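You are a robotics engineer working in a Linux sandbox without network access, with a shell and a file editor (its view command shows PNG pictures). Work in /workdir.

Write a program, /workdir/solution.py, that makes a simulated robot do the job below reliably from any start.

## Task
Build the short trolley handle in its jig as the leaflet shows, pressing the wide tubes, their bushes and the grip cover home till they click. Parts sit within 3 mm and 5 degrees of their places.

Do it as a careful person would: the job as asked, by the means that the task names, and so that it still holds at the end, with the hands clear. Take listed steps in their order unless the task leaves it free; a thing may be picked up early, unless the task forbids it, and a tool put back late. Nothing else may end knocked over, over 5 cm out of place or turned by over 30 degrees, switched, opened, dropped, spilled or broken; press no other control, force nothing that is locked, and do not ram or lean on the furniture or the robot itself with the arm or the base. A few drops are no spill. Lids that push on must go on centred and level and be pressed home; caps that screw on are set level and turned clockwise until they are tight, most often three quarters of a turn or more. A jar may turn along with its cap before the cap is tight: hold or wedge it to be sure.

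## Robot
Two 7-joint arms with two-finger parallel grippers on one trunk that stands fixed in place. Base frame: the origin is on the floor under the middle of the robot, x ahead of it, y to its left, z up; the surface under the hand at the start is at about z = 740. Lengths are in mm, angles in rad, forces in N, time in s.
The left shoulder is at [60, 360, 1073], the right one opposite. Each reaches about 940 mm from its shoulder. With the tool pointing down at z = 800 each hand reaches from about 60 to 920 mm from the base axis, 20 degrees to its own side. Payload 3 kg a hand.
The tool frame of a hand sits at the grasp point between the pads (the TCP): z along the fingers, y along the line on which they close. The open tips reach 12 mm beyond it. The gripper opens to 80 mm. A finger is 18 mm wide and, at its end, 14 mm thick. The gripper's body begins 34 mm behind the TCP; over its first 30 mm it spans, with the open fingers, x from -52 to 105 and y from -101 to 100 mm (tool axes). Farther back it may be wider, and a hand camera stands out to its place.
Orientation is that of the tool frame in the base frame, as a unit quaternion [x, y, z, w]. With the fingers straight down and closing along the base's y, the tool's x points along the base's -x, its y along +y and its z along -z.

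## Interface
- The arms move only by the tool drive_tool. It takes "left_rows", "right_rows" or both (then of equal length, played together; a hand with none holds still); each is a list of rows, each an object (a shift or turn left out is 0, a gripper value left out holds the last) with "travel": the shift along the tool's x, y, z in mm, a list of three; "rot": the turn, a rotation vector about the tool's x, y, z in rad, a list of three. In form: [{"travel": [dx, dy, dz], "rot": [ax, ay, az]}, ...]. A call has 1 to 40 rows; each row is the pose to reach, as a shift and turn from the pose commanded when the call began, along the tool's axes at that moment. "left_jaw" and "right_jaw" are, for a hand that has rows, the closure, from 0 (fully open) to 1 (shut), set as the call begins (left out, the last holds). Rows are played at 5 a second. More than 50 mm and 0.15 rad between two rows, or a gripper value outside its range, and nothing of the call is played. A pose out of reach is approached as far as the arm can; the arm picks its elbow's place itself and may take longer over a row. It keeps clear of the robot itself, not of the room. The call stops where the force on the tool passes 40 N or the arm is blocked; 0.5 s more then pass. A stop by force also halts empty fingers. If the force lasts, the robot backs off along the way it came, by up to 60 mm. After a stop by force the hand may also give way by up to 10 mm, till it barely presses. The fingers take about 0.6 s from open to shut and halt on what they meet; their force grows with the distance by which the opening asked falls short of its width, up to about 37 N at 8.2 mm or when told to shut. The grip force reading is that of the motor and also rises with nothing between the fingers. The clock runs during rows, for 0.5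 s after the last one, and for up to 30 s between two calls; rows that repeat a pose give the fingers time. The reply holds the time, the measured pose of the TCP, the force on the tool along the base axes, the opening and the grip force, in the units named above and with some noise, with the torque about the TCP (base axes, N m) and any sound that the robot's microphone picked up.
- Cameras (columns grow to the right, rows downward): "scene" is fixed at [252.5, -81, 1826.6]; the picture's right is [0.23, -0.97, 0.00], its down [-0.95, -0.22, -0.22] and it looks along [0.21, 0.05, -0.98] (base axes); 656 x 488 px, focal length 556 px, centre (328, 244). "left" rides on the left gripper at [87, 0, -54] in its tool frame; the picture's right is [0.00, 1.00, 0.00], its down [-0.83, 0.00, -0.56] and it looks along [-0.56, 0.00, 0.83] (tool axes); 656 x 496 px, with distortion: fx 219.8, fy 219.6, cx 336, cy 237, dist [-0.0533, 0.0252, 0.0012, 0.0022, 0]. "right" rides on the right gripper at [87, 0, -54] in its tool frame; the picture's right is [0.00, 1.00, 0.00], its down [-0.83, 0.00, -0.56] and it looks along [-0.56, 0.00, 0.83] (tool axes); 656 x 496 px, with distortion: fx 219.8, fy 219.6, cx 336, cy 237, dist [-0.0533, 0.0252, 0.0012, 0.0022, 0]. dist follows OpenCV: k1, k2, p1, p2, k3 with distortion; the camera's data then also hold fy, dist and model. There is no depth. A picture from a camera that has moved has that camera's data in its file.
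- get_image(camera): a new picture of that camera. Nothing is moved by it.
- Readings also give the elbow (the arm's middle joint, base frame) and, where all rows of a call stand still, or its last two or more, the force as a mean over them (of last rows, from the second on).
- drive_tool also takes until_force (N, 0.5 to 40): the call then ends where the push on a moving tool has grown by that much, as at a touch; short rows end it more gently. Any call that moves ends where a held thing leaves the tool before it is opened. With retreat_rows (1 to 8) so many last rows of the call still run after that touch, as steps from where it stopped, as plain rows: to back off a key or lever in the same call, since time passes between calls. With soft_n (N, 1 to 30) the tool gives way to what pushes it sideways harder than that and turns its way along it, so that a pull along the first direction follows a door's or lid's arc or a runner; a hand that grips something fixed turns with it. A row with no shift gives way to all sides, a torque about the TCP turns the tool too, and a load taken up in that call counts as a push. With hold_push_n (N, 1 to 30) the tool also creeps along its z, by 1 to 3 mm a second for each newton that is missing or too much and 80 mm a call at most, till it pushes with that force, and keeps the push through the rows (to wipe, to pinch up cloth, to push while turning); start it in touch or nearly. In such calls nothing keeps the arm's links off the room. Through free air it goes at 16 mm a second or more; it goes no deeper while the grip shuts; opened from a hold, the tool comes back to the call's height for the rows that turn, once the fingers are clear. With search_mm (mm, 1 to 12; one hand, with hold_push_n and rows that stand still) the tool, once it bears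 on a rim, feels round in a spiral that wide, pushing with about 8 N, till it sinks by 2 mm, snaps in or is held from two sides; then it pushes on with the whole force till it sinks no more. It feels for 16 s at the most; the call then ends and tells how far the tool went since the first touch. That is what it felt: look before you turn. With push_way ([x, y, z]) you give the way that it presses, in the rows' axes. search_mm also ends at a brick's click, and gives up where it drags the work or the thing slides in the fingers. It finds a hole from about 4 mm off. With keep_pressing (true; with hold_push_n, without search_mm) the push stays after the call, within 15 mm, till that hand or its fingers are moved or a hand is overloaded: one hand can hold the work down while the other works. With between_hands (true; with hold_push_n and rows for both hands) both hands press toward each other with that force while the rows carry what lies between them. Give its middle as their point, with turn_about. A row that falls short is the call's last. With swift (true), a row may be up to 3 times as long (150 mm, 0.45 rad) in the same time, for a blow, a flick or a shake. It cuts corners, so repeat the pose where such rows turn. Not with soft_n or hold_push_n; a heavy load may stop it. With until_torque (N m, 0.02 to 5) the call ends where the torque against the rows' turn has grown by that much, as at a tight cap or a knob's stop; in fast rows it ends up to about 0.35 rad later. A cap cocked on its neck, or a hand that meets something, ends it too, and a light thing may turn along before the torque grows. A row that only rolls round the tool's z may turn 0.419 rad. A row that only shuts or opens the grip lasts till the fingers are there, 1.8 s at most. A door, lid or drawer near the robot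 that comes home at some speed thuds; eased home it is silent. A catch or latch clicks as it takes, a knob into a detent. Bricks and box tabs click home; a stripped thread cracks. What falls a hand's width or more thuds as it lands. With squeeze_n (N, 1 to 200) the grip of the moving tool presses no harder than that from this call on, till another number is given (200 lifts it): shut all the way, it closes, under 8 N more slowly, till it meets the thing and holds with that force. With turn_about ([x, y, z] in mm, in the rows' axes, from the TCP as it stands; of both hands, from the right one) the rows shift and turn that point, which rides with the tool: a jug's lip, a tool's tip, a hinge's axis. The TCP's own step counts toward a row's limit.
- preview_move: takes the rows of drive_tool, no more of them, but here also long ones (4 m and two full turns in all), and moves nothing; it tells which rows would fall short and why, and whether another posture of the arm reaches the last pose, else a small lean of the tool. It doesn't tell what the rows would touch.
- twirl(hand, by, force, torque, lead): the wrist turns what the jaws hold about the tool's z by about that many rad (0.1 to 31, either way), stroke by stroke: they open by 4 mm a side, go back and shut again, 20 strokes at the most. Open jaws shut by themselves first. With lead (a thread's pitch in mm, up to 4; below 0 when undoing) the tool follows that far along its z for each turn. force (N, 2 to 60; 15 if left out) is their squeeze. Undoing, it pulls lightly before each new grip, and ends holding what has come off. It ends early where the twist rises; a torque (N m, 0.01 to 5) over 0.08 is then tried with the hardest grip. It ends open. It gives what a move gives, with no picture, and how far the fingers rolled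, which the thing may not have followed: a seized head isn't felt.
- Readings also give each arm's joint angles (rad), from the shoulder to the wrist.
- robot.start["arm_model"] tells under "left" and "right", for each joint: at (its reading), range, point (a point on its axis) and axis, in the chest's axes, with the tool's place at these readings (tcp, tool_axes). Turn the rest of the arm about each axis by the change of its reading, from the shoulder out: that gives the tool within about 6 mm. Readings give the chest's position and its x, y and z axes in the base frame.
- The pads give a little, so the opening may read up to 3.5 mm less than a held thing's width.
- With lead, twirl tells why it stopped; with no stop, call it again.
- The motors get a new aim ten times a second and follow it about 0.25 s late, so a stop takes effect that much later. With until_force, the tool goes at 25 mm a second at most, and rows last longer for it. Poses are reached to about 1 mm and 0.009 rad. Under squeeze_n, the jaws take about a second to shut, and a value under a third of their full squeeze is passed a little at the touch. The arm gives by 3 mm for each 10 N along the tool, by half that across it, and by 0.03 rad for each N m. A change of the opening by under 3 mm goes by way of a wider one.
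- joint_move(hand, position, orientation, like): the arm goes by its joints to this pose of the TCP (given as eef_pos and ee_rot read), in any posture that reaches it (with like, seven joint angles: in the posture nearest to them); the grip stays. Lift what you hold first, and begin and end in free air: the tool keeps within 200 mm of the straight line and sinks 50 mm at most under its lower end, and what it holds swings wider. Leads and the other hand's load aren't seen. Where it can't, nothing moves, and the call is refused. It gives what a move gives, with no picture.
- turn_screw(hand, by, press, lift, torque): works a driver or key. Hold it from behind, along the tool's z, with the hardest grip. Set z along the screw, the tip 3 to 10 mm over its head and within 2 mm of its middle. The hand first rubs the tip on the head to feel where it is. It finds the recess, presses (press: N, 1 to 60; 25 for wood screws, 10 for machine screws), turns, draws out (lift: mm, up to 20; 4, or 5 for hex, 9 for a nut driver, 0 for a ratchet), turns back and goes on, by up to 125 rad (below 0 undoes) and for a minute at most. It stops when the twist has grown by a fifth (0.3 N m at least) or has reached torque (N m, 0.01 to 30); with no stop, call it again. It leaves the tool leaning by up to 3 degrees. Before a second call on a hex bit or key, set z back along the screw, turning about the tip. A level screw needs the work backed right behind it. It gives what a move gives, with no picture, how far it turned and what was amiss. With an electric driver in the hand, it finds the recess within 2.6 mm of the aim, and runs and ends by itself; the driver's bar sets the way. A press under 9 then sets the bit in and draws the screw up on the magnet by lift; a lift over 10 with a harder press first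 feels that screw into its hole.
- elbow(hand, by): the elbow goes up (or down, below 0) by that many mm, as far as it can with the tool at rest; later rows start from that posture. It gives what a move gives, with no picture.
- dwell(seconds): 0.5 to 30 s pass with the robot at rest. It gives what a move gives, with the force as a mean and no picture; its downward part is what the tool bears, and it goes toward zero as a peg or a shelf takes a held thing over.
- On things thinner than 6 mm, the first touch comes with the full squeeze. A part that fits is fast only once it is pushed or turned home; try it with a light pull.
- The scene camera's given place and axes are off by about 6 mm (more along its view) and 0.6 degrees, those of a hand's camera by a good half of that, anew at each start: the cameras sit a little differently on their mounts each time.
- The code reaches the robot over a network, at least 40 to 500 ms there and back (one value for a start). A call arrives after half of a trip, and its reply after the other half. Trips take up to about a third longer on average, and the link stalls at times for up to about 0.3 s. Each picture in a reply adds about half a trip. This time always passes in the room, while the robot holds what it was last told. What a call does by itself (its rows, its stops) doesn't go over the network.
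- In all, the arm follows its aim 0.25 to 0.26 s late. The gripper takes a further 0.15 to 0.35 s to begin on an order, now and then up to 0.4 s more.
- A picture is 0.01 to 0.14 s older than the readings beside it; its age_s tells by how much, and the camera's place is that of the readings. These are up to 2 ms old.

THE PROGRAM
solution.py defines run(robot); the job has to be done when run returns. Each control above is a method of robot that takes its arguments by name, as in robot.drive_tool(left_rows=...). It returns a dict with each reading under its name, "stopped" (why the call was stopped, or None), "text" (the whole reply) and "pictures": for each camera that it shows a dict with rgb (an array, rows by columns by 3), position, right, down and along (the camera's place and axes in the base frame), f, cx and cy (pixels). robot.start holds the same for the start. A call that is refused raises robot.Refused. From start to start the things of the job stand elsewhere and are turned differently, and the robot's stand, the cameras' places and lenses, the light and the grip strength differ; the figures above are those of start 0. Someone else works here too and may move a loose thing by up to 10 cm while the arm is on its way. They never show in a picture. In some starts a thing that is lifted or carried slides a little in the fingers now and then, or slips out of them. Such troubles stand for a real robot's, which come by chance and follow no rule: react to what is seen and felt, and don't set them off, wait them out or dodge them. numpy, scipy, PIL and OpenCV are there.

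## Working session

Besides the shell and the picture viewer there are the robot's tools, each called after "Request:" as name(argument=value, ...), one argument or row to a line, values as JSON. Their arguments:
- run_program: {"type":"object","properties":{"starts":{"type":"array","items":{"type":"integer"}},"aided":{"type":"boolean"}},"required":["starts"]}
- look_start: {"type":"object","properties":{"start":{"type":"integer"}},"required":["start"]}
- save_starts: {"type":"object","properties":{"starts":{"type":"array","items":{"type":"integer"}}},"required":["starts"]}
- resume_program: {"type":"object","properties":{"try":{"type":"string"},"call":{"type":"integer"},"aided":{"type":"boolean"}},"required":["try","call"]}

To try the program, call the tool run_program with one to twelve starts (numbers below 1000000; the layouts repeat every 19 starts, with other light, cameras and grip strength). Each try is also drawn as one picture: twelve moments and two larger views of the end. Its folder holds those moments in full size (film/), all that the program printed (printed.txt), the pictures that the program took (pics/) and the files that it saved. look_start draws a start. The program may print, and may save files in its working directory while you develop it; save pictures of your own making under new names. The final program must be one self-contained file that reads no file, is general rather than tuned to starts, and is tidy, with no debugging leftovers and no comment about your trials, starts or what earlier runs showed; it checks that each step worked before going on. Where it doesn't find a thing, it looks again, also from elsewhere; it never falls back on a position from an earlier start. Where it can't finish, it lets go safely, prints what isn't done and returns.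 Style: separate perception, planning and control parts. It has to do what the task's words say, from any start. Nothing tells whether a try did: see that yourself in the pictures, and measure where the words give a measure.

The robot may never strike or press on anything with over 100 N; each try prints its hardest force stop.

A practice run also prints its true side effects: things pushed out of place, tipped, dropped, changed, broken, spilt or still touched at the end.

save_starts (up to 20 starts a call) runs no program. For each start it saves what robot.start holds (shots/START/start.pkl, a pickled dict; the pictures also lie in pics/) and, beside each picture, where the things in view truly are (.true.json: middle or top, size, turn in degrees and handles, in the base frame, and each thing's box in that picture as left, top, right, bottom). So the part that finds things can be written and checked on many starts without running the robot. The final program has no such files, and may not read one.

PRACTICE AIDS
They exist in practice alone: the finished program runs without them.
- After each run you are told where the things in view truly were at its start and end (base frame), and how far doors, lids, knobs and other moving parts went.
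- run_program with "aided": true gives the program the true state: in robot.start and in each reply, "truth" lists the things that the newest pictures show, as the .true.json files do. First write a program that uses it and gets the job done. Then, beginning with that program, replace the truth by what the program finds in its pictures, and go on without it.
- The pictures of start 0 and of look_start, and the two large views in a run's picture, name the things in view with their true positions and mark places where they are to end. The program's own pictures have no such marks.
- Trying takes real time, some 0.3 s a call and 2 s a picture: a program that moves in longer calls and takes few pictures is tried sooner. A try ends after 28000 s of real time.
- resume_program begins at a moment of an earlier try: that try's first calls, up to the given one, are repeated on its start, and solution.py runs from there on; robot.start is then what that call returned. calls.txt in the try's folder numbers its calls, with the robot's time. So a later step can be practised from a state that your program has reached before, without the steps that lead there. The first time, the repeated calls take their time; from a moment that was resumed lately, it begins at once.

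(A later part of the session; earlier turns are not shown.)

```bash
cd /workdir; cat src/35_find.py
```

```text
# ======================================================================
# Perception: finding things
# ======================================================================

def alike(colour):
    """The colours that can be taken for this one."""
    own = np.array(COLOURS[colour])
    return [name for name, other in COLOURS.items() if colour == "coil"
            or np.all(np.minimum(own, other)[:, 1] + COLOUR_BLUR / 2 > np.maximum(own, other)[:, 0])]


def plausibility(thing):
    """Its merit, with a little more for lying level and the right way up."""
    return thing.merit + 0.04 * thing.level + 0.04 * (thing.pose[2, 2] > 0.9)


def variants(thing):
    """The thing, and the thing turned in each way in which it would fill about the same space."""
    shape, found = thing.shape, [thing]
    if thing.level:
        lengthwise = np.eye(3)[shape.size.argmax()]
        heading = [np.arctan2(*(T[:3, :3] @ lengthwise)[1::-1]) for T in (thing.pose, *shape.rests)]
        poses = [shift(*thing.centre[:2], TABLE) @ turn(Z * (heading[0] - own + yaw)) @ rest
                 for rest, own in zip(shape.rests, heading[1:]) for yaw in np.arange(0, 360, 30) * DEG]
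    else:
        turns = [*map(pose, Rotation.create_group("O").as_matrix()),
                 *(turn(axis * angle) for axis in (X, Y, Z) for angle in np.arange(30, 360, 30) * DEG)]
        poses = [thing.pose @ about(shape.centre, T) for T in turns]
    for T in poses:
        stray = np.abs(carry(inverse(thing.pose) @ T, shape.corners) - shape.centre) - shape.size / 2
        if stray.max() < 14 and all(shape.turn_between(T, other.pose) > 15 * DEG for other in found):
            found.append(Thing(shape, T, thing.level))
    return found


def polish(thing, views, others):
    """The best fit among the thing's variants."""
    rough = sorted((refit(guess, views[:3], others, reaches=(4, 2.5)) for guess in variants(thing)), key=plausibility)
    return max((refit(guess, views, others, reaches=(2.5, 2, 1.5)) for guess in rough[-3:]), key=plausibility)


class Finder:
    """Searches a patch of the table, seen in several views, for things that aren't known yet."""

    CELL = 3.0

    def __init__(self, views, middle, reach):
        self.views, self.low = views, np.array([*np.subtract(middle[:2], reach), TABLE + self.CELL / 2])
        self.count = tuple(int(2 * half / self.CELL) + 1 for half in reach)
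        self.places = (self.low[:2] + self.CELL * lattice(*map(np.arange, self.count))).reshape(*self.count, 2)
        self.allowed = np.ones(self.count, bool)
        self.random = np.random.default_rng(0)
        self.weights = []
        for view in views:
            rays = view.rays(lattice(*map(np.arange, view.size[::-1]))[:, ::-1]) @ view.camera[:3, :3].T
            nearness = np.maximum(-rays[:, 2] / length(rays), 0) * 350 / (view.camera[2, 3] - TABLE)
            weight = np.minimum(nearness, 1.3).reshape(view.size[::-1]) ** 2 * ~view.cover(view.screens([]))
            self.weights.append(weight.astype(np.float32))

    def volume(self, images, height):
        """The mean of the views' images for each cell up to that height, indexed by x, y, z."""
        sums = np.zeros((int(height / self.CELL) + 1, *self.count, 2), np.float32)
        for view, weight, image in zip(self.views, self.weights, images):
            pair = np.dstack([weight * image, weight])
            into = view.lens @ (inverse(view.camera) @ shift(*self.low))[:3] * [*[self.CELL] * 3, 1]
            for k, layer in enumerate(sums):
                layer += cv2.warpPerspective(pair, np.c_[into[:, 1], into[:, 0], into[:, 3] + k * into[:, 2]],
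                                             self.count[::-1], flags=cv2.INTER_NEAREST | cv2.WARP_INVERSE_MAP)
        return np.moveaxis(sums[..., 0] / (sums[..., 1] + 0.4), 0, 2)

    def evidence(self, colour, known, height):
        """The volume of a colour's evidence, less what the known things account for."""
        images = [np.minimum(view.evidence(colour), ~view.cover(view.screens(known), alike(colour)))
                  for view in self.views]
        return self.volume(images, height)

    def values(self, volume, points):
        cells = np.rint((points - self.low) / self.CELL).astype(int)
        return volume[tuple(np.moveaxis(np.clip(cells, 0, np.array(volume.shape) - 1), -1, 0))]

    def scores(self, shape, volumes, poses):
        """How well the shape fills the evidence at each pose."""
        filled, lowest = [], []
        for colour, volume in volumes.items():
            points = carry(poses, shape.matter[colour])
            filled.append(self.values(volume, points))
            lowest.append(points[..., 2].min(1))
        halo = carry(poses, shape.halo)
        spill = np.maximum(self.values(volumes[shape.colour], halo), 0) * (halo[..., 2] > TABLE)
        sunk = np.maximum(TABLE - 1 - np.min(lowest, 0), 0)
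        return np.hstack(filled).mean(1) - 0.6 * spill.mean(1) - 0.05 * sunk

    def seeds(self, volume, count):
        """Centres of the most promising cells, some way apart."""
        smooth = ndimage.uniform_filter(volume, 2, mode="nearest")
        cells = np.argwhere((smooth > 0.15) & self.allowed[..., None])
        cells = cells[np.argsort(-smooth[tuple(cells.T)])]
        first = np.unique(cells[:, :2] // 4, axis=0, return_index=True)[1]
        return self.low + self.CELL * cells[np.sort(first)[:count]]

    def climb(self, shape, volumes, poses, freedom, keep):
        """Improves the best poses by random steps. Gives the best ones that lie apart, with their scores."""
        scores = np.concatenate([self.scores(shape, volumes, some)
                                 for some in np.array_split(poses, len(poses) // 2000 + 1)])
        for count, size in ((120, 8), (120, 6), (80, 4), (60, 3), (50, 2), (40, 1.5), (40, 1)):
            poses = poses[np.argsort(-scores)]
            squares = np.unique(carry(poses, [shape.centre])[:, 0, :2] // 60, axis=0, return_inverse=True)[1].ravel()
            rivals = np.cumsum(squares[:, None] == np.arange(squares.max() + 1), 0)[np.arange(len(poses)), squares]
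            poses = poses[rivals <= count // 6][:count]
            steps = self.random.normal(size=(len(poses), 16, 6)) * freedom * size
            steps[:, 0] = 0
            steps, tried = steps.reshape(-1, 6), np.repeat(poses, 16, 0)
            centres = carry(tried, [shape.centre])[:, 0] + steps[:, :3]
            tried[:, :3, :3] = Rotation.from_rotvec(steps[:, 3:] / shape.radius).as_matrix() @ tried[:, :3, :3]
            tried[:, :3, 3] = centres - tried[:, :3, :3] @ shape.centre
            scores = self.scores(shape, volumes, tried).reshape(-1, 16)
            poses, scores = tried[scores.argmax(1) + 16 * np.arange(len(poses))], scores.max(1)
        chosen, centres = [], carry(poses, [shape.centre])[:, 0]
        for k in np.argsort(-scores):
            if all(length(centres[k] - centres[j]) > 0.4 * shape.radius + 6 for j in chosen):
                chosen.append(k)
        return [(scores[k], poses[k]) for k in chosen[:keep]]

    def guesses(self, shape, known, level):
        """Likely poses of the shape, as things: at rest on the table, or else in any pose."""
        height = max(carry(T, np.vstack([shape.halo, *shape.matter.values()]))[:, 2].max() for T in shape.rests)
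        if not level:
            height = max(t.skin(50)[:, 2].max() for t in known if t.shape is not LEAFLET) - TABLE + 60
        volumes = {colour: self.evidence(colour, known, height) for colour in shape.matter if colour != "metal"}
        seeds = self.seeds(volumes[shape.colour], 500 if level else 60)
        if not len(seeds):
            return []
        if level:
            yaws = np.linspace(0, 2 * np.pi, 2 * int(min(shape.radius, 100) / 8) + 5, endpoint=False)
            families = [np.array([shift(z=TABLE) @ turn(Z * yaw) @ T for yaw in yaws]) for T in shape.rests]
        else:
            families = [np.array([pose(R, -R @ shape.centre) for R in Rotation.random(120, self.random).as_matrix()])
                        for _ in range(3)]
        freedom, found = np.array([1, 1, 0, 0, 0, 1]) if level else np.full(6, 0.8), []
        for family in families:
            poses = np.tile(family, (len(seeds), 1, 1))
            poses[:, :3, 3] += np.repeat(seeds * (freedom[:3] > 0), len(family), 0)
            found += self.climb(shape, volumes, poses, freedom, 3)
        found.sort(key=lambda guess: -guess[0])
        return [Thing(shape, T, level, score) for score, T in found[:6] if score > 0.4 * found[0][0] > 0.02]

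    def find(self, shape, known, level=True):
        """The likeliest thing of this shape, fitted to the pictures; one without merit if there is none."""
        found = [refit(guess, best_views(guess, self.views, known, 4), known, reaches=(5, 2.5))
                 for guess in self.guesses(shape, known, level)]
        best = max(found, key=plausibility, default=Thing(shape, np.eye(4)))
        if found and shape in PARTS:
            best = polish(best, best_views(best, self.views, known, 5), known)
        log('    ?', best, 'of', *sorted(found, key=plausibility)[::-1][:2])  # DEV
        return best

    def table_outline(self):
        """The corners of the largest stretch of bare table in the patch."""
        bare = self.volume([view.shares["table"] / np.float32(255) for view in self.views], 0)[..., 0] > 0.25
        labels, _ = ndimage.label(ndimage.binary_opening(bare, iterations=4))
        largest = labels == np.bincount(labels.ravel())[1:].argmax() + 1
        return cv2.convexHull(self.places[largest].astype(np.float32))[:, 0]

    def clutter(self, known):
        """The top points of whatever stands on the table besides the known things."""
        images = [np.minimum(1 - view.shares["table"] / np.float32(127.5), ~view.cover(view.screens(known)))
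                  for view in self.views]
        layers = np.cumprod(self.volume(images, 130) > 0.55, 2).sum(2) * self.allowed
        layers = ndimage.grey_opening(layers, 3)
        return np.c_[self.places[layers > 1], TABLE + self.CELL * layers[layers > 1]]


def calibrate(hands, views, jig, others, **options):
    """Fits the places of the cameras on the hands, and that of the jig, to the views of the jig."""
    def jig_pose(x):
        return jig.pose @ twist(x[:6])

    def mount(hand, x):
        return hand.mount @ twist(x[6 + 6 * hands.index(hand):])

    sights = [(view, JIG, lambda x, view=view: inverse(view.tool @ mount(view.hand, x)) @ jig_pose(x),
               view.screens(others)) for view in views if length(view.camera[:3, 3] - jig.centre) < 450]
    x = fit_edges(sights, [8, 8, 0, 0, 0, 0.05] + [4, 4, 8, 0.008, 0.008, 0.008] * len(hands), **options)
    jig.pose = jig_pose(x)
    for hand in hands:
        hand.mount = mount(hand, x)


class World:
    """What is known of the table and the things on it."""

    def __init__(self):
        self.jig, self.fixtures = None, []
        self.loose, self.built = [], []
        self.frame = None                   # of the handle, which has some play in the jig
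        self.clutter = np.zeros((0, 3))
        self.sides = np.array([[0.0, 0.0, -1e4]])
        self.clues = []                     # places from which parts have gone

    def things(self, *but):
        return [thing for thing in (*self.fixtures, *self.built, *self.loose) if thing not in but]

    def inland(self, places):
        """How far the places lie from the table's edge."""
        return -(places[..., :2] @ self.sides[:, :2].T + self.sides[:, 2]).max(-1)

    def missing(self, shape):
        return sum(step.shape is shape for step in STEPS) - sum(thing.shape is shape for thing in self.things())

    def find_jig(self, views):
        found = Finder(views, *WORK_AREA).guesses(JIG, [], True)
        if found and found[0].merit > 0.2:
            self.jig = found[0]
            self.fixtures.append(self.jig)

    def take_stock(self, views):
        """Finds the table's edges, the leaflet, the stands and the parts."""
        finder = Finder(views, *WORK_AREA)
        self.sides = ConvexHull(finder.table_outline()).equations
        for shape in (LEAFLET, TUBE_STAND, SPRING_STAND):
            found = finder.find(shape, self.things())
            if found.merit > DOUBTFUL:
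                self.fixtures.append(self.fill_stand(found, views) if shape is TUBE_STAND else found)
        self.discover(finder)
        self.clutter = finder.clutter(self.things())

    def fill_stand(self, stand, views):
        """Settles which way round the tube stand is, and adds the parts that stand in it."""
        views, ways = best_views(stand, views, self.things(), 6), []
        for half_turn in TUBE_STAND.symmetries:
            parts = [Thing(shape, stand.pose @ half_turn @ slot, False) for shape, slot in STAND_SLOTS]
            way = refit(Thing(TUBE_STAND, stand.pose @ half_turn), views, self.things() + parts)
            parts = [refit(part, views, [way, *(other for other in parts if other is not part)],
                           [3, 3, 0, 0.05, 0.05, 0.03], reaches=(5, 2.5, 1.5)) for part in parts]
            ways.append([way, *parts])
        stand, *parts = max(ways, key=lambda way: sum(thing.merit for thing in way))
        log('stand', stand, *parts)  # DEV
        self.loose += [part for part in parts if part.merit > DOUBTFUL]
        return stand

    def discover(self, finder, any_pose=False):
        """Adds those of the missing parts that the finder's views show."""
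        finder.allowed = self.inland(finder.places) > 5
        for shape in PARTS:
            while self.missing(shape):
                found = finder.find(shape, self.things())
                if any_pose and found.merit < SURE:
                    found = max(found, finder.find(shape, self.things(), level=False), key=plausibility)
                if found.merit < LIKELY or any(map(found.overlaps, self.things())):
                    break
                self.add(found)

    def add(self, thing):
        log('found', thing)  # DEV
        self.loose.append(thing)
        gaps, _ = cKDTree(thing.skin(5)[:, :2]).query(self.clutter[:, :2])
        self.clutter = self.clutter[gaps > 15]

    def lose(self, thing, place):
        log('lose', thing, place)  # DEV
        self.loose = [other for other in self.loose if other is not thing]
        self.clues.append(place)

    def audit(self, view, held):
        """Drops the loose parts in whose place the view shows bare table."""
        for thing in self.loose:
            if length(view.camera[:3, 3] - thing.centre) < 25 * min(thing.shape.size) + 100:
                seen = matter_seen(thing, view, view.screens(self.things(thing) + held))
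                if len(seen) > 60 and seen.mean() < -0.6:
                    self.lose(thing, thing.centre)

    def measure_handle(self, views):
        """Fits the place of the parts in the jig, as one piece."""
        seats = [inverse(self.frame) @ part.pose for part in self.built]
        sights = [(view, part.shape, lambda x, into=inverse(view.camera) @ self.frame, seat=seat: into @ twist(x) @ seat,
                   view.screens(self.things(part)))
                  for view in views for part, seat in zip(self.built, seats) if not part.shape.round]
        self.frame = self.frame @ twist(fit_edges(sights, [1, 1, 0, 0, 0, 0.01], (2.5, 1.5)))
        for part, seat in zip(self.built, seats):
            part.pose = self.frame @ seat
```

```bash
cd /workdir; cat src/40_arm.py src/50_plan.py
```

```text
# ======================================================================
# Planning: the arms
# ======================================================================

DOWN = pose(np.diag([-1.0, 1, -1]))


def aimed(position, yaw, pitch=0.0):
    """A tool pose with the fingers down, or swung by `pitch` toward the heading `yaw`."""
    return shift(*position) @ turn(Z * yaw) @ turn(-Y * pitch) @ DOWN


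def lean_of(tool):
    """The rotation vector that swings the fingers from straight down to where they point."""
    axis = np.cross(-Z, tool[..., :3, 2])
    return axis * (np.arctan2(length(axis), -tool[..., 2, 2]) / (length(axis) + 1e-12))[..., None]


class Arm:
    """The joints of one arm."""

    def __init__(self, start, side):
        model = start["arm_model"][side]
        chest = pose(np.transpose(start["chest axes"]), start["chest position"])
        axes = np.array(model["axis"]) @ chest[:3, :3].T
        self.axes, self.pivots = axes / length(axes)[:, None], carry(chest, model["point"])
        self.rest, self.limits = np.array(model["at"]), np.transpose(model["range"])
        self.rest_tool = chest @ pose(np.transpose(model["tool_axes"]), model["tcp"])
        self.shoulder = self.pivots[0]
        self.outward = np.sign(self.shoulder[1])
        rest_yaw = np.arctan2(-self.rest_tool[1, 0], -self.rest_tool[0, 0])
        self.easy_yaw = wrap(rest_yaw - self.bearing(self.rest_tool)
                             + self.axes[6, 2] * (self.limits[:, 6].mean() - self.rest[6]))

    def bearing(self, tool):
        return np.arctan2(tool[..., 1, 3] - self.shoulder[1], tool[..., 0, 3] - self.shoulder[0])

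    def wrist_turn(self, tool):
        """About how far the last joint is from the middle of its range."""
        heading = Rotation.from_rotvec(-lean_of(tool)).apply(-tool[..., :3, 0])
        return wrap(np.arctan2(heading[..., 1], heading[..., 0]) - self.bearing(tool) - self.easy_yaw)

    def within_reach(self, tools):
        """A quick test that lets through all poses that can be reached, and a few more."""
        return length(tools[:, :3, 3] - 207 * tools[:, :3, 2] - self.shoulder) < 815

    def links(self, postures):
        """How each link is displaced from the posture of the arm's model, for many postures."""
        moves = np.tile(np.eye(4), (len(postures), 7, 1, 1))
        turns = Rotation.from_rotvec(((postures - self.rest)[..., None] * self.axes).reshape(-1, 3))
        moves[..., :3, :3] = turns.as_matrix().reshape(-1, 7, 3, 3)
        moves[..., :3, 3] = self.pivots - np.einsum("njab,jb->nja", moves[..., :3, :3], self.pivots)
        for k in range(1, 7):
            moves[:, k] = moves[:, k - 1] @ moves[:, k]
        return moves

    def postures(self, tools):
        """Joint angles, with the elbow up, for many tool poses, and which of these are in reach."""
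        tools = np.asarray(tools)
        q = np.tile(self.rest, (len(tools), 1))
        q[:, 0] += self.axes[0, 2] * (self.bearing(tools) - self.bearing(self.rest_tool))
        q[:, 6] = self.limits[:, 6].mean() + self.axes[6, 2] * self.wrist_turn(tools)
        low, high = self.limits[0] + JOINT_MARGIN, self.limits[1] - JOINT_MARGIN
        low[3] = STRAIGHT_ELBOW
        for _ in range(24):
            q = np.clip(q, low, high)
            links = self.links(q)
            reached = links[:, 6] @ self.rest_tool
            axes = np.einsum("njab,jb->nja", links[..., :3, :3], self.axes)
            pivots = np.einsum("njab,jb->nja", links[..., :3, :3], self.pivots) + links[..., :3, 3]
            miss = np.c_[(tools - reached)[:, :3, 3] / 300,
                         Rotation.from_matrix(tools[:, :3, :3] @ reached[:, :3, :3].swapaxes(1, 2)).as_rotvec()]
            slopes = np.concatenate([np.cross(axes, reached[:, None, :3, 3] - pivots) / 300, axes], 2)
            for _ in range(2):
                normal = slopes.swapaxes(1, 2) @ slopes + 2e-4 * np.eye(6)
                step = (slopes @ np.linalg.solve(normal, miss[..., None]))[..., 0]
                slopes = slopes * ~((q <= low) & (step < 0) | (q >= high) & (step > 0))[..., None]
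            if np.abs(step).max() < 1e-3:
                break
            q = q + step * np.minimum(1, 0.35 / (np.abs(step).max(1, keepdims=True) + 1e-9))
        return q, length(miss) < 0.004

    def underside(self, postures):
        """Points on the lower side of the wrist and the forearm, for many postures."""
        links = self.links(postures)
        elbow, wrist, flange = (carry(links[:, k], self.pivots[k:k + 1]) for k in (3, 5, 6))
        across = 60 * (links[:, None, 5, :3, :3] @ self.axes[5])
        balls = [flange, wrist, wrist + across, wrist - across, *(wrist + (elbow - wrist) * s for s in (0.2, 0.4, 0.6))]
        ways = np.array([-Z, X - Z, -X - Z, Y - Z, -Y - Z])
        return np.hstack([ball + WRIST_RADIUS * ways / length(ways)[:, None] for ball in balls])

    def between(self, start, goal, shares):
        """Tool poses on the way from start to goal, turning the way that the wrist allows."""
        ends = [np.r_[T[:3, 3], lean_of(T), self.wrist_turn(T) + self.bearing(T) + self.easy_yaw]
                for T in (start, goal)]
        stages = ends[0] + np.outer(shares, ends[1] - ends[0])
        return np.array([twist(s) @ turn(Z * s[6]) @ DOWN for s in stages])

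    def line(self, start, goal, stride):
        """Rows for a straight move, `stride` mm apart at the most."""
        coarse = self.between(start, goal, np.linspace(0, 1, 9))
        swing = 8 * max(angle_between(a, b) for a, b in zip(coarse, coarse[1:]))
        count = int(max(length(goal[:3, 3] - start[:3, 3]) / stride, swing / ROW_TURN)) + 1
        return self.between(start, goal, np.arange(1, count + 1) / count)


# ======================================================================
# Planning: room, ways, viewpoints and grasps
# ======================================================================

def hand_hull():
    """Points on the shut hand: x, y, z, the way it moves on opening, its side margin's number, its margin below."""
    groups = [([Block((18, 14), (-5.5, 12), at=(0, 7 * side))], 4, side, 0, 1) for side in BOTH]
    groups += [([Block((22, 17), (-34, -5), at=(0, 18.5 * side))], 6, side, 1, 2) for side in BOTH]
    groups += [([Block((40, 206), (-115, -34), 10), Block((25, 34), (-88, -45), at=(-40, 0))], 10, 0, 3, 4),
               ([Block((50, 190), (-160, -115), 20), cylinder(90, (-160, -108))], 14, 0, 3, 5),
               ([Block((34, 28), (-86, -48), at=(95, 0)), Block((60, 16), (-104, -68), at=(52, 0))], 14, 0, 5, 10)]
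    return np.array([[*point, *rest] for blocks, step, *rest in groups for b in blocks for point in b.skin(step)])


HULL = hand_hull()
PADS = HULL[(HULL[:, 4] == 0) & (HULL[:, 2] > 11.9)]
CORNERS = HULL[ConvexHull(HULL[:, :3]).vertices]


class Terrain:
    """The height of everything on the table, spread sideways by each of a few margins."""

    CELL, LOW, SIZE = 2.0, np.array([150.0, -800.0]), np.array([540, 860])
    MARGINS = (0, 2, 4, 6, 8, 12, 16, 20, 24, 30)
    TIGHTNESS = (3.0, 1.5, 0.5, 0.2)

    def __init__(self, world, *but, floor=TABLE):
        points = np.vstack([world.clutter, *(thing.skin(1.8) for thing in world.things(*but))])
        tops = [np.full(self.SIZE, floor, np.float32)]
        np.maximum.at(tops[0], self.cells(points), points[:, 2].astype(np.float32))
        for more in np.diff(self.MARGINS):
            width = 2 * int(more / self.CELL) + 1
            tops.append(cv2.dilate(tops[-1], cv2.getStructuringElement(cv2.MORPH_ELLIPSE, (width, width))))
        self.tops = np.array(tops)

    def cells(self, points):
        cells = np.clip((points[..., :2] - self.LOW) / self.CELL, 0, self.SIZE - 1).astype(int)
        return cells[..., 0], cells[..., 1]

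    def depth(self, points, margin):
        """How far the deepest of the points lies under the tops, for each set of points."""
        return (self.tops[(np.minimum(margin, len(self.tops) - 1), *self.cells(points))] - points[..., 2]).max(-1)

    @staticmethod
    def hull_at(tools, openings, hull):
        spread = np.multiply.outer(np.broadcast_to(openings, len(tools)) / 2, hull[:, 3])
        return carry(tools, hull[:, :3]) + spread[..., None] * tools[:, None, :3, 1] - hull[:, 5:] * Z

    def hand_depth(self, tools, openings, margin=0, hull=HULL):
        return self.depth(self.hull_at(tools, openings, hull), hull[:, 4].astype(int) + margin)

    def tightness(self, tools, openings):
        """A cost for how near the hand comes to anything; infinite where it touches."""
        points = self.hull_at(tools, openings, HULL)
        touches = [self.depth(points, HULL[:, 4].astype(int) + k) > 0 for k in range(len(self.TIGHTNESS) + 1)]
        return np.select(touches, (np.inf, *self.TIGHTNESS))


def lift_needed(hand, terrain, tools):
    """By how much each pose must rise for hand, arm and load to travel well clear of everything."""
    depths = [terrain.hand_depth(tools, hand.opening, 5),
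              terrain.depth(hand.arm.underside(hand.arm.postures(tools)[0]), 9),
              *(terrain.depth(carry(tools @ inverse(hand.grasp), held.shape.skin(8)), 5) for held in hand.held())]
    return np.max(depths, 0) + HEADROOM


def clear_over(hand, terrain, tool):
    return shift(z=max(lift_needed(hand, terrain, tool[None])[0], 0)) @ tool


def route(hand, terrain, goal):
    """The corners of a clear way that ends at the goal, or as near above it as is clear."""
    start, goal = clear_over(hand, terrain, hand.aim), clear_over(hand, terrain, goal)
    way = hand.arm.between(start, goal, np.linspace(0, 1, 3 * len(hand.arm.line(start, goal, 40))))
    lifts = lift_needed(hand, terrain, way)
    height = np.max(way[:, 2, 3] + lifts, where=lifts > 1, initial=0)
    corners = [hand.aim, at_height(start, max(height, start[2, 3])), at_height(goal, max(height, goal[2, 3])), goal]
    return [b for a, b in zip(corners, corners[1:]) if np.abs(a - b).max() > 1e-6] or [goal]


def strain(hand, terrain, tools, openings, lift=0.0):
    """A cost for each pose of this hand; infinite where it touches, or can't reach it or rise from it."""
    arm, costs = hand.arm, np.full(len(tools), np.inf)
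    near = np.flatnonzero(arm.within_reach(tools))
    costs[near] = terrain.tightness(tools[near], np.broadcast_to(openings, len(tools))[near])
    for rise in {0.0, lift}:
        free = np.flatnonzero(np.isfinite(costs))
        if len(free):
            postures, reached = arm.postures(shift(z=rise) @ tools[free])
            spare = np.minimum(postures - arm.limits[0], arm.limits[1] - postures).min(1)
            spare = np.minimum(spare, postures[:, 3] - STRAIGHT_ELBOW + 0.1)
            reached &= terrain.depth(arm.underside(postures), 8) < -5
            costs[free] += np.where(reached, 2 * np.maximum(0.4 - spare, 0), np.inf)
    return costs + awkwardness(arm, tools)


def awkwardness(arm, tools):
    lean = np.arccos(np.clip(-tools[:, 2, 2], -1, 1))
    across = np.maximum(-arm.outward * tools[:, 1, 3], 0)
    return 1.5 * lean ** 2 + 0.05 * arm.wrist_turn(tools) ** 2 + (across / 300) ** 2


def outlooks(hand, terrain, target, distance, count, taken=()):
    """Clear tool poses from which the camera sees the target, as unlike each other as may be."""
    tools, ranges = [], []
    for yaw, pitch, aside, more in lattice(np.arange(0, 360, 30) * DEG, np.array([-15, 0, 18]) * DEG,
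                                           (-0.5, 0, 0.5), (0, 50, 120)):
        tool = aimed((0, 0, 0), yaw, pitch)
        ray = np.array([aside, -0.3, 1])
        tools.append(shift(*target - carry(tool @ hand.mount, ray / length(ray) * (distance + more))) @ tool)
        ranges.append(more)
    tools, ranges = np.array(tools), np.array(ranges)
    costs = strain(hand, terrain, tools, hand.opening) + ranges / 50
    usable = np.isfinite(costs) & (terrain.hand_depth(tools, hand.opening, 5) < -HEADROOM) & (tools[:, 0, 3] > 330)
    tools, costs = tools[usable], costs[usable]

    def aspect(poses):
        sight = (poses @ hand.mount)[:, :3, 3] - target
        return np.c_[sight / length(sight)[:, None], 0.4 * poses[:, :2, 1]]

    chosen = []
    for _ in range(min(count, len(tools))):
        others = np.array([*taken, *chosen] or [hand.tool])
        unlike = length(aspect(tools)[:, None] - aspect(others)).min(1)
        worth = np.minimum(unlike, 0.75) if len(taken) + len(chosen) else -unlike
        chosen.append(tools[np.argmax(worth - 0.25 * costs)])
    chosen.sort(key=hand.arm.wrist_turn)
    turns = [abs(hand.arm.wrist_turn(tool) - hand.arm.wrist_turn(hand.tool)) for tool in chosen]
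    return chosen[::-1] if chosen and turns[-1] < turns[0] else chosen


PITCHES = np.array([0, 12, -12, 24, -24, 35, -35, 45, -45]) * DEG
PAD = lattice(np.linspace(-8, 8, 9), [0], np.linspace(-4.5, 11, 8))
PAD_BORDER = lattice(np.linspace(-11, 11, 7), [0], np.linspace(-7.5, 13, 7))


@dataclass
class Grasps:
    """Tool poses in a part's frame, with the part's width between the pads and a cost for each."""

    poses: np.ndarray
    widths: np.ndarray
    costs: np.ndarray


def pinch(shape, poses, axis):
    """Centres poses that close along an axis of the shape. Gives them, the widths, and where the pads bear."""
    border, rest = carry(poses, PAD_BORDER), np.arange(3) != axis
    met = np.array([np.all(np.abs(border - b.centre)[..., rest] <= b.half[rest], -1).any(1) for b in shape.blocks]).T
    faces = [side * np.max(np.where(met, [side * b.centre[axis] + b.half[axis] for b in shape.blocks], -99), 1)
             for side in BOTH]
    poses[:, axis, 3] = np.mean(faces, 0)
    pad, bearing = carry(poses, PAD), []
    for side, face in zip(BOTH, faces):
        pad[..., axis] = (face - 0.3 * side)[:, None]
        bearing.append(shape.holds(pad.reshape(-1, 3)).reshape(pad.shape[:2]) >= 0)
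    return poses, faces[0] - faces[1], bearing[0] & bearing[1]


def grasps_of(thing):
    """The ways of taking the thing from above between flat or round sides."""
    shape, found = thing.shape, []
    upright = shape.round and abs(thing.pose[2, 2]) > 0.9
    spins = np.arange(0, 180, 22.5) * DEG if upright else [shape.round * np.arctan2(*thing.pose[2, 1::-1])]
    for spin, axis in itertools.product(spins, [1] if shape.round else range(3)):
        part = thing.pose @ turn(Z * spin)
        if abs(part[2, axis]) > 0.6 or shape.size[axis] > FULL_OPENING - 20:
            continue
        steps = np.clip(shape.size / 20, 1.5, 9)
        counts = np.where((np.arange(3) == axis) | (np.arange(3) == 0) & upright, 0, (shape.size / 2 + 8) // steps)
        spots = carry(part, shape.centre + steps * lattice(*(np.arange(-n, n + 1) for n in counts)))
        closing = part[:3, axis]
        down = (closing[2] * closing - Z) / length(closing[:2])
        turns = np.array([np.transpose([np.cross(side * closing, down), side * closing, down]) @ turn(Y * pitch)[:3, :3]
                          for side in BOTH for pitch in PITCHES])
        turns = np.repeat(turns, len(spots), 0)
        tools = stack(turns, np.resize(spots, (len(turns), 3)) - turns @ PAD.mean(0))
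        sunk = TABLE + TIP_GAP - Terrain.hull_at(tools, shape.size[axis] + SLACKS[-1], PADS)[..., 2].min(1)
        tools[:, :3, 3] += np.maximum(sunk, 0)[:, None] * down / down[2]
        poses, widths, bearing = pinch(shape, inverse(part) @ tools[sunk < 2.5], axis)
        found.append((turn(Z * spin) @ poses, widths, bearing))
    if not found:
        return Grasps(np.zeros((0, 4, 4)), np.zeros(0), np.zeros(0))
    poses, widths, bearing = map(np.concatenate, zip(*found))
    area = bearing.sum(1)
    off_middle = np.abs(bearing @ PAD[:, 0]) / np.maximum(area, 1)
    overhang = length((poses[:, :3, 3] - shape.balance) * [1, 1, 0.15])
    costs = 3 * (1 - area / max(area.max(initial=0), 1)) + off_middle / 3 + overhang / 15
    firm = area > 0.3 * area.max(initial=0)
    return Grasps(poses[firm], widths[firm], costs[firm])


@dataclass
class Plan:
    """A part's way from where it lies to where it is let go."""

    hand: object
    thing: Thing
    grasp: np.ndarray       # the tool's pose in the part's frame
    width: float
    opening: float
    goal: np.ndarray        # the part's pose when it is let go
    cost: float


class Planner:
    """Chooses a hand, a grasp and a goal for one part. Given `holder`, that hand has it already."""

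    def __init__(self, world, hands, thing, holder=None):
        self.world, self.thing, self.holder = world, thing, holder
        self.hands = [holder] if holder else hands
        self.after = Terrain(world, thing)
        self.before = self.after if holder else Terrain(world)
        self.grasps = (Grasps(holder.grasp[None], np.array([holder.opening]), np.zeros(1)) if holder
                       else grasps_of(thing))
        self.picks = thing.pose @ self.grasps.poses
        self.usable = np.flatnonzero(
            bool(holder) | (self.before.hand_depth(self.picks, self.grasps.widths + SLACKS[-1], 0, PADS) < 0))
        self.takings = {hand: np.full((len(self.picks), len(SLACKS)), np.nan) for hand in self.hands}

    def taking(self, hand, grasps):
        """The cost of taking the part with each of these grasps and each slack of the fingers."""
        costs = self.takings[hand]
        new = np.unique(grasps[np.isnan(costs[grasps, 0])])
        for k, slack in enumerate(SLACKS if len(new) else ()):
            costs[new, k] = 0 if self.holder else k * 0.3 + strain(
                hand, self.before, self.picks[new], self.grasps.widths[new] + slack, 130)
        return costs[grasps]

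    def choose(self, grasps, goals, costs):
        """The cheapest plan among pairs of a grasp's number and a goal, or None."""
        ends, openings = goals @ self.grasps.poses[grasps], self.grasps.widths[grasps] + SLACKS[-1]
        options = np.flatnonzero(ends[:, 2, 2] < -np.cos(MOST_LEAN))
        options = np.concatenate([some[self.after.hand_depth(ends[some], openings[some], 0, PADS) < 0]
                                  for some in np.array_split(options, len(options) // 5000 + 1)])
        best = None
        for hand in self.hands:
            near = options[hand.arm.within_reach(ends[options]) & hand.arm.within_reach(self.picks[grasps[options]])]
            if not len(near):
                continue
            own = self.grasps.costs[grasps] + costs
            least = own[near] + awkwardness(hand.arm, ends[near])
            least += 0 if self.holder else awkwardness(hand.arm, self.picks[grasps[near]])
            order = np.argsort(least)
            for batch in np.array_split(order, len(order) // 200 + 1)[:60]:
                if best and least[batch[0]] > best.cost - 0.3:
                    break
                some = near[batch]
                some = some[np.isfinite(self.taking(hand, grasps[some]).min(1))]
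                if not len(some):
                    continue
                taking = self.taking(hand, grasps[some])
                total = own[some] + taking.min(1) + strain(hand, self.after, ends[some], openings[some], self.lift)
                k, option = total.argmin(), some[total.argmin()]
                if total[k] < (best.cost if best else np.inf):
                    width = self.grasps.widths[grasps[option]]
                    best = Plan(hand, self.thing, self.grasps.poses[grasps[option]], width,
                                width + SLACKS[taking[k].argmin()], goals[option], total[k])
        return best

    def to_seat(self, step):
        """A plan that takes the part straight to its seat."""
        shape, seat = self.thing.shape, self.world.frame @ step.seat
        spins = np.array([0, 30, -30, 90] if shape.round else [0]) * DEG
        ways = [(rise, spin, S) for rise in np.unique(np.linspace(0, step.drop, 5))
                for spin in spins for S in shape.symmetries]
        goals = np.array([shift(z=rise) @ seat @ turn(Z * spin) @ S for rise, spin, S in ways])
        costs = np.array([rise / (step.drop + 1) + 0.5 * abs(spin) for rise, spin, _ in ways])
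        grasps, chosen = lattice(self.usable, np.arange(len(ways))).T
        goals = goals[chosen]
        if shape.round:
            closing = self.grasps.poses[grasps, :3, 1]
            back = Rotation.from_rotvec(np.outer(np.arctan2(closing[:, 0], closing[:, 1]), Z)).as_matrix()
            goals = goals @ stack(back, 0 * closing)
        self.lift = step.entry + 2 * HEADROOM
        return self.choose(grasps, goals, costs[chosen])

    def free_spots(self):
        """Places on the table with much room round them, easy to reach and not far from the part."""
        free = ndimage.distance_transform_edt(self.after.tops[2, ::4, ::4] < TABLE + 1) * 4 * Terrain.CELL
        low = ndimage.distance_transform_edt(self.after.tops[2, ::4, ::4] < TABLE + 50) * 4 * Terrain.CELL
        places = Terrain.LOW + 4 * Terrain.CELL * lattice(*map(np.arange, free.shape))
        room = np.minimum(free.ravel(), self.world.inland(places) - 30)
        reach = np.min([np.abs(length(places - hand.arm.shoulder[:2]) - 560) for hand in self.hands], 0)
        worth = (np.minimum(room, self.thing.shape.radius + 50) + 0.3 * np.minimum(low.ravel(), 150)
                 - np.maximum(reach - 110, 0) - 0.08 * length(places - self.thing.centre[:2]))
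        spots = []
        for _ in range(4):
            spots.append(places[worth.argmax()])
            worth[length(places - spots[-1]) < 90] = -np.inf
        return spots

    def to_table(self, rests, tilt):
        """A plan that sets the part down on a free place, within `tilt` of one of these rests."""
        shape = self.thing.shape
        pitches = np.array([aimed((0, 0, 0), 0, pitch) for pitch in np.union1d(PITCHES, np.arange(-50, 51, 5) * DEG)])
        grasps, chosen = lattice(self.usable, np.arange(len(pitches))).T
        parts = pitches[chosen] @ np.linalg.inv(self.grasps.poses)[grasps]
        if shape.round:
            off = np.min([np.abs(np.arcsin(np.minimum(np.abs(parts[:, 2, 2]), 1)) - np.arcsin(round(T[2, 2])))
                          for T in rests], 0)
        else:
            ups = np.array([(T @ S)[2, :3] for T in rests for S in shape.symmetries])
            off = np.arccos(np.clip((parts[:, 2, :3] @ ups.T).max(1), -1, 1))
        grasps, parts, off = grasps[off < tilt], parts[off < tilt], off[off < tilt]
        parts[:, :2, 3] -= carry(parts, [shape.centre])[:, 0, :2]
        parts[:, 2, 3] += TABLE - carry(parts, shape.corners)[..., 2].min(1)
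        order = np.argsort(self.grasps.costs[grasps] + 20 * off)
        lowest = Terrain.hull_at(parts @ self.grasps.poses[grasps], self.grasps.widths[grasps], CORNERS)[..., 2].min(1)
        order = order[lowest[order] > TABLE][:1500]
        takings = np.min([self.taking(hand, grasps[order]).min(1) for hand in self.hands], 0)
        total = takings + self.grasps.costs[grasps[order]] + 20 * off[order]
        order = order[np.argsort(total)[:min(np.isfinite(total).sum(), 40)]]
        if not len(order):
            return None
        places = [(rank, shift(*spot) @ turn(Z * yaw)) for rank, spot in enumerate(self.free_spots())
                  for yaw in np.arange(0, 360, 30) * DEG]
        goals = np.concatenate([place @ parts[order] for _, place in places])
        costs = np.concatenate([20 * off[order] + 0.3 * rank for rank, _ in places])
        clear = self.after.depth(carry(goals, shape.skin(12)), 6) < 0.5
        self.lift = 80
        return self.choose(np.tile(grasps[order], len(places))[clear], goals[clear], costs[clear])
```

```bash
cd /workdir; cat src/60_control.py dev/lib.py dev/rec.py dev/fmt.py dev/t7.py
```

```text
# ======================================================================
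# Control: one hand
# ======================================================================

class Trouble(Exception):
    """A step did not go as planned."""


class Slipped(Trouble):
    """The held part is gone."""


class Hand:
    """Drives one arm in the base frame and keeps its readings."""

    def __init__(self, robot, side):
        self.robot, self.side, self.arm = robot, side, Arm(robot.start, side)
        self.other = None
        self.load, self.grasp = None, None
        self.clicks = 0
        self.read(robot.start)
        self.aim = self.tool
        self.mount = inverse(self.tool) @ camera_pose(robot.start["pictures"][side])

    def read(self, reply):
        own = {key[len(self.side) + 1:]: value for key, value in reply.items() if key.startswith(self.side)}
        self.tool = pose(Rotation.from_quat(own["ee_rot"]).as_matrix(), own["eef_pos"])
        self.force = np.array(own.get("mean force", own["ft_force"]))
        self.opening, self.joints = own["grip_width"], np.array(own["joint angles"])

    def held(self):
        """The part in the fingers, if any, as a list."""
        return [Thing(self.load, self.tool @ inverse(self.grasp), False)] if self.load else []

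    def rows(self, poses):
        steps = [untwist(inverse(self.aim) @ T) for T in poses]
        return {f"{self.side}_rows": [{"travel": s[:3].tolist(), "rot": s[3:].tolist()} for s in steps]}

    def drive(self, poses, opening=None, **options):
        """Plays the poses as one call. True if a touch ended it."""
        if opening is not None:
            options[f"{self.side}_jaw"] = float(np.clip(1 - opening / FULL_OPENING, 0, 1))
        reply = self.robot.drive_tool(**self.rows(poses), **options)
        self.read(reply)
        self.other.read(reply)
        self.clicks += "snap" in str(reply.get("heard")) or "click" in str(reply.get("heard"))
        stop = reply["stopped"] or ""
        short = [str(reply[key]) for key in reply if "out of reach" in key]
        self.aim = poses[-1]
        if stop or short:
            same = angle_between(self.aim, self.tool) < 0.7 * DEG
            self.aim = pose((self.aim if same else self.tool)[:3, :3], self.tool[:3, 3])
        elif length(self.force) < 3.5:
            self.aim = self.aim @ twist(AIM_FILTER * untwist(inverse(self.aim) @ self.tool))
        if "left the tool" in stop:
            raise Slipped(stop)
        if short or stop and "as much as was asked" not in stop:
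            raise Trouble(stop or short[0])
        return bool(stop)

    def follow(self, poses, **options):
        """Plays any number of poses. True if a touch ended the move."""
        poses = list(poses)
        while poses:
            count = next((k for k, T in enumerate(poses[:40]) if angle_between(self.aim, T) > 2.2), 40)
            if self.drive(poses[:count], **options):
                return True
            poses = poses[count:]
        return False

    def move(self, goal, stride=40.0, **options):
        return self.follow(self.arm.line(self.aim, goal, stride), **options)

    def look(self):
        picture = self.robot.get_image(camera=self.side)["pictures"][self.side]
        return View(picture, self)
import glob,pickle,json,sys,time,os
os.environ.setdefault('OMP_NUM_THREADS','1'); os.environ.setdefault('OPENBLAS_NUM_THREADS','1')
from PIL import Image
for f in sorted(glob.glob('/workdir/src/*.py')): exec(compile(open(f).read(),f,'exec'))
np.set_printoptions(precision=2, suppress=True, linewidth=170)
def load_rec(d):
    return pickle.load(open(f'{d}/rec.pkl','rb'))
def with_rgb(d,k,r):
    if isinstance(r,dict) and r.get('pictures'):
        r=dict(r); r['pictures']={c:dict(p,rgb=np.array(Image.open(f'{d}/v_{k:04d}_{c}.png').convert('RGB'))) for c,p in r['pictures'].items()}
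    return r
class Dummy: pass
def load_views(d,lo=0,hi=10**9):
    """hands, views (with .call, .truth)"""
    log=load_rec(d); rb=Dummy(); rb.start=log[0][2]
    H={s:Hand(rb,s) for s in('left','right')}; H['left'].other,H['right'].other=H['right'],H['left']
    views=[]
    for k,(name,kw,r) in enumerate(log):
        if not isinstance(r,dict): continue
        if 'left_eef_pos' in r:
            for h in H.values(): h.read(r)
        if name=='get_image' and kw['camera'] in H and lo<=k<=hi:
            v=View(with_rgb(d,k,r)['pictures'][kw['camera']],H[kw['camera']]); v.call=k; v.truth=r.get('truth') or []; views.append(v)
    return H,views
SHAPES={s.name:s for s in globals().values() if isinstance(s,Shape)}
def true_things(views):
    out=[]
    for v in views:
        for t in v.truth:
            if not any(t['name']==o['name'] and length(np.subtract(t['centre'],o['centre']))<5 for o in out): out.append(t)
    return out
def true_pose(t):
    s=SHAPES[t['name']]
    return shift(t['centre'][0],t['centre'][1],t['foot_top_z'][0])@turn(Z*t['yaw']*DEG)
def overlay(view,bodies,s=3,g=0.6,crop=True,screens=(),pad=40):
    """bodies in base frame"""
    C=inverse(view.camera); bodies=[(sh,C@T) for sh,T in bodies]; screens=[(sh,C@T) for sh,T in screens]
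    im=cv2.resize((255*(view.rgb/255.)**g).astype(np.uint8),None,fx=s,fy=s,interpolation=cv2.INTER_CUBIC); allp=[]
    for i,(sh,T) in enumerate(bodies):
        e=Edges(view,sh,T,bodies[:i]+bodies[i+1:]+list(screens))
        if not len(e.points): continue
        px=(view.pixels(carry(T,e.points))+.5)*s-.5; allp.append(px)
        for u,v in px: cv2.circle(im,(int(round(u*8)),int(round(v*8))),6,(255,0,0),-1,cv2.LINE_AA,3)
    if crop and allp:
        a=np.vstack(allp); lo=np.maximum(a.min(0)-pad,0).astype(int); hi=(a.max(0)+pad).astype(int); im=im[lo[1]:hi[1],lo[0]:hi[0]]
    elif crop: im=im[:20,:20]
    return np.ascontiguousarray(im)
def label(im,t):
    im=np.ascontiguousarray(im); cv2.putText(im,str(t),(3,16),0,.55,(255,255,0),2); return im
def pack(ims,W=1960,out='/workdir/pics/m.png'):
    rows=[[]]
    for im in ims:
        im=im[:,:W]
        if im.ndim==2: im=np.dstack([im]*3)
        if sum(i.shape[1] for i in rows[-1])+im.shape[1]>W: rows.append([])
        rows[-1].append(im.astype(np.uint8))
    R=[]
    for r in rows:
        H=max(i.shape[0] for i in r); R.append(np.hstack([np.pad(i,((0,H-i.shape[0]),(0,0),(0,0))) for i in r]))
    W=max(a.shape[1] for a in R)
    Image.fromarray(np.vstack([np.pad(a,((0,0),(0,W-a.shape[1]),(0,0))) for a in R])).save(out)
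exec(open('/workdir/dev/fmt.py').read())
LOG=[]
def log(*a):
    LOG.append(' '.join(map(fmt,a)))
    if os.environ.get('V'): print(LOG[-1])


# ---- development recorder ----
import pickle as _pickle, time as _time, traceback as _tb
class _Rec:
    def __init__(s, robot):
        s.r = robot; s.start = robot.start; s.Refused = robot.Refused; s.log = [('start', {}, s.strip(robot.start))]; s.t = 0
    def strip(s, r):
        r = dict(r)
        if r.get('pictures'): r['pictures'] = {c: {k: v for k, v in p.items() if k != 'rgb'} for c, p in r['pictures'].items()}
        return r
    def __getattr__(s, name):
        def call(**kw):
            t = _time.time()
            try: r = getattr(s.r, name)(**kw)
            except s.Refused as e:
                s.log.append((name, kw, str(e))); raise
            s.t += _time.time() - t; s.log.append((name, kw, s.strip(r))); return r
        return call
_run = run
def run(robot):
    global REC
    REC = r = _Rec(robot); t = _time.time()
    try: _run(r)
    finally:
        _pickle.dump(r.log, open('rec.pkl', 'wb')); print(f'real {_time.time()-t:.0f} s, robot {r.t:.0f} s, cpu {_time.process_time():.0f} s')


# ---- development log ----
np.set_printoptions(precision=2, suppress=True, linewidth=170)
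def fmt(a):
    if isinstance(a, Thing):
        up = a.pose[2, :3]; yaw = np.arctan2(a.pose[1, 0], a.pose[0, 0]) / DEG
        return f"<{a.shape.name} {a.centre.round(1)} yaw {yaw:.1f}" + ('' if up[2] > .99999 else f" up {up.round(2)}") + ('' if a.level else ' free') + f" m {a.merit:.2f} {np.array(getattr(a, 'note', ()))}>"
    if isinstance(a, np.ndarray) and a.shape == (4, 4):
        h = -a[:3, 0] if a[2, 2] < 0 else a[:3, 0]
        return f"T({a[:3, 3].round(1)} yaw {np.arctan2(h[1], h[0]) / DEG:.1f} pitch {np.arcsin(h[2]) / DEG:.1f} roll {np.arcsin(a[2, 1]) / DEG:.1f})"
    if isinstance(a, (float, np.floating)): return f'{a:.2f}'
    return str(a)
exec(open('/workdir/dev/lib.py').read())
cv2.setNumThreads(1)
cal=pickle.load(open('keep/cal0.pkl','rb'))
for s in map(int,sys.argv[1:]):
    t0=time.time(); H,views=load_views(f'keep/sv/{s}'); _,J,tt=cal[s]
    W=World(); W.find_jig(views[:8]); m=W.jig.merit; calibrate(list(H.values()),views,W.jig,[],reaches=(12,9,5,2.5,1.5))
    W.take_stock(views)
    def d(t): return min([length(t.centre-o['centre']) for o in tt if o['name']==t.shape.name]+[length(t.pose[:3,3]-J[:3,3]) if t.shape is JIG else 999])
    print(s,'%.0fs'%(time.time()-t0),' '.join(f"{t.shape.name.split()[0][:3]+t.shape.name.split()[-1][:2]}:{d(t):.1f}/{t.merit*100:.0f}"+('' if t.pose[2,2]>.99 else '^') for t in W.things() if t.shape is not LEAFLET and (t.merit<.56 or d(t)>2.5 or t.pose[2,2]<.99)),'MISSING' *any(W.missing(q.shape) for q in STEPS),len(W.clutter),flush=True)
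    pickle.dump(([(t.shape.name,t.pose,t.level) for t in W.things()],W.clutter,W.sides,{k:h.mount for k,h in H.items()}),open(f'keep/sv/{s}/world.pkl','wb'))
```

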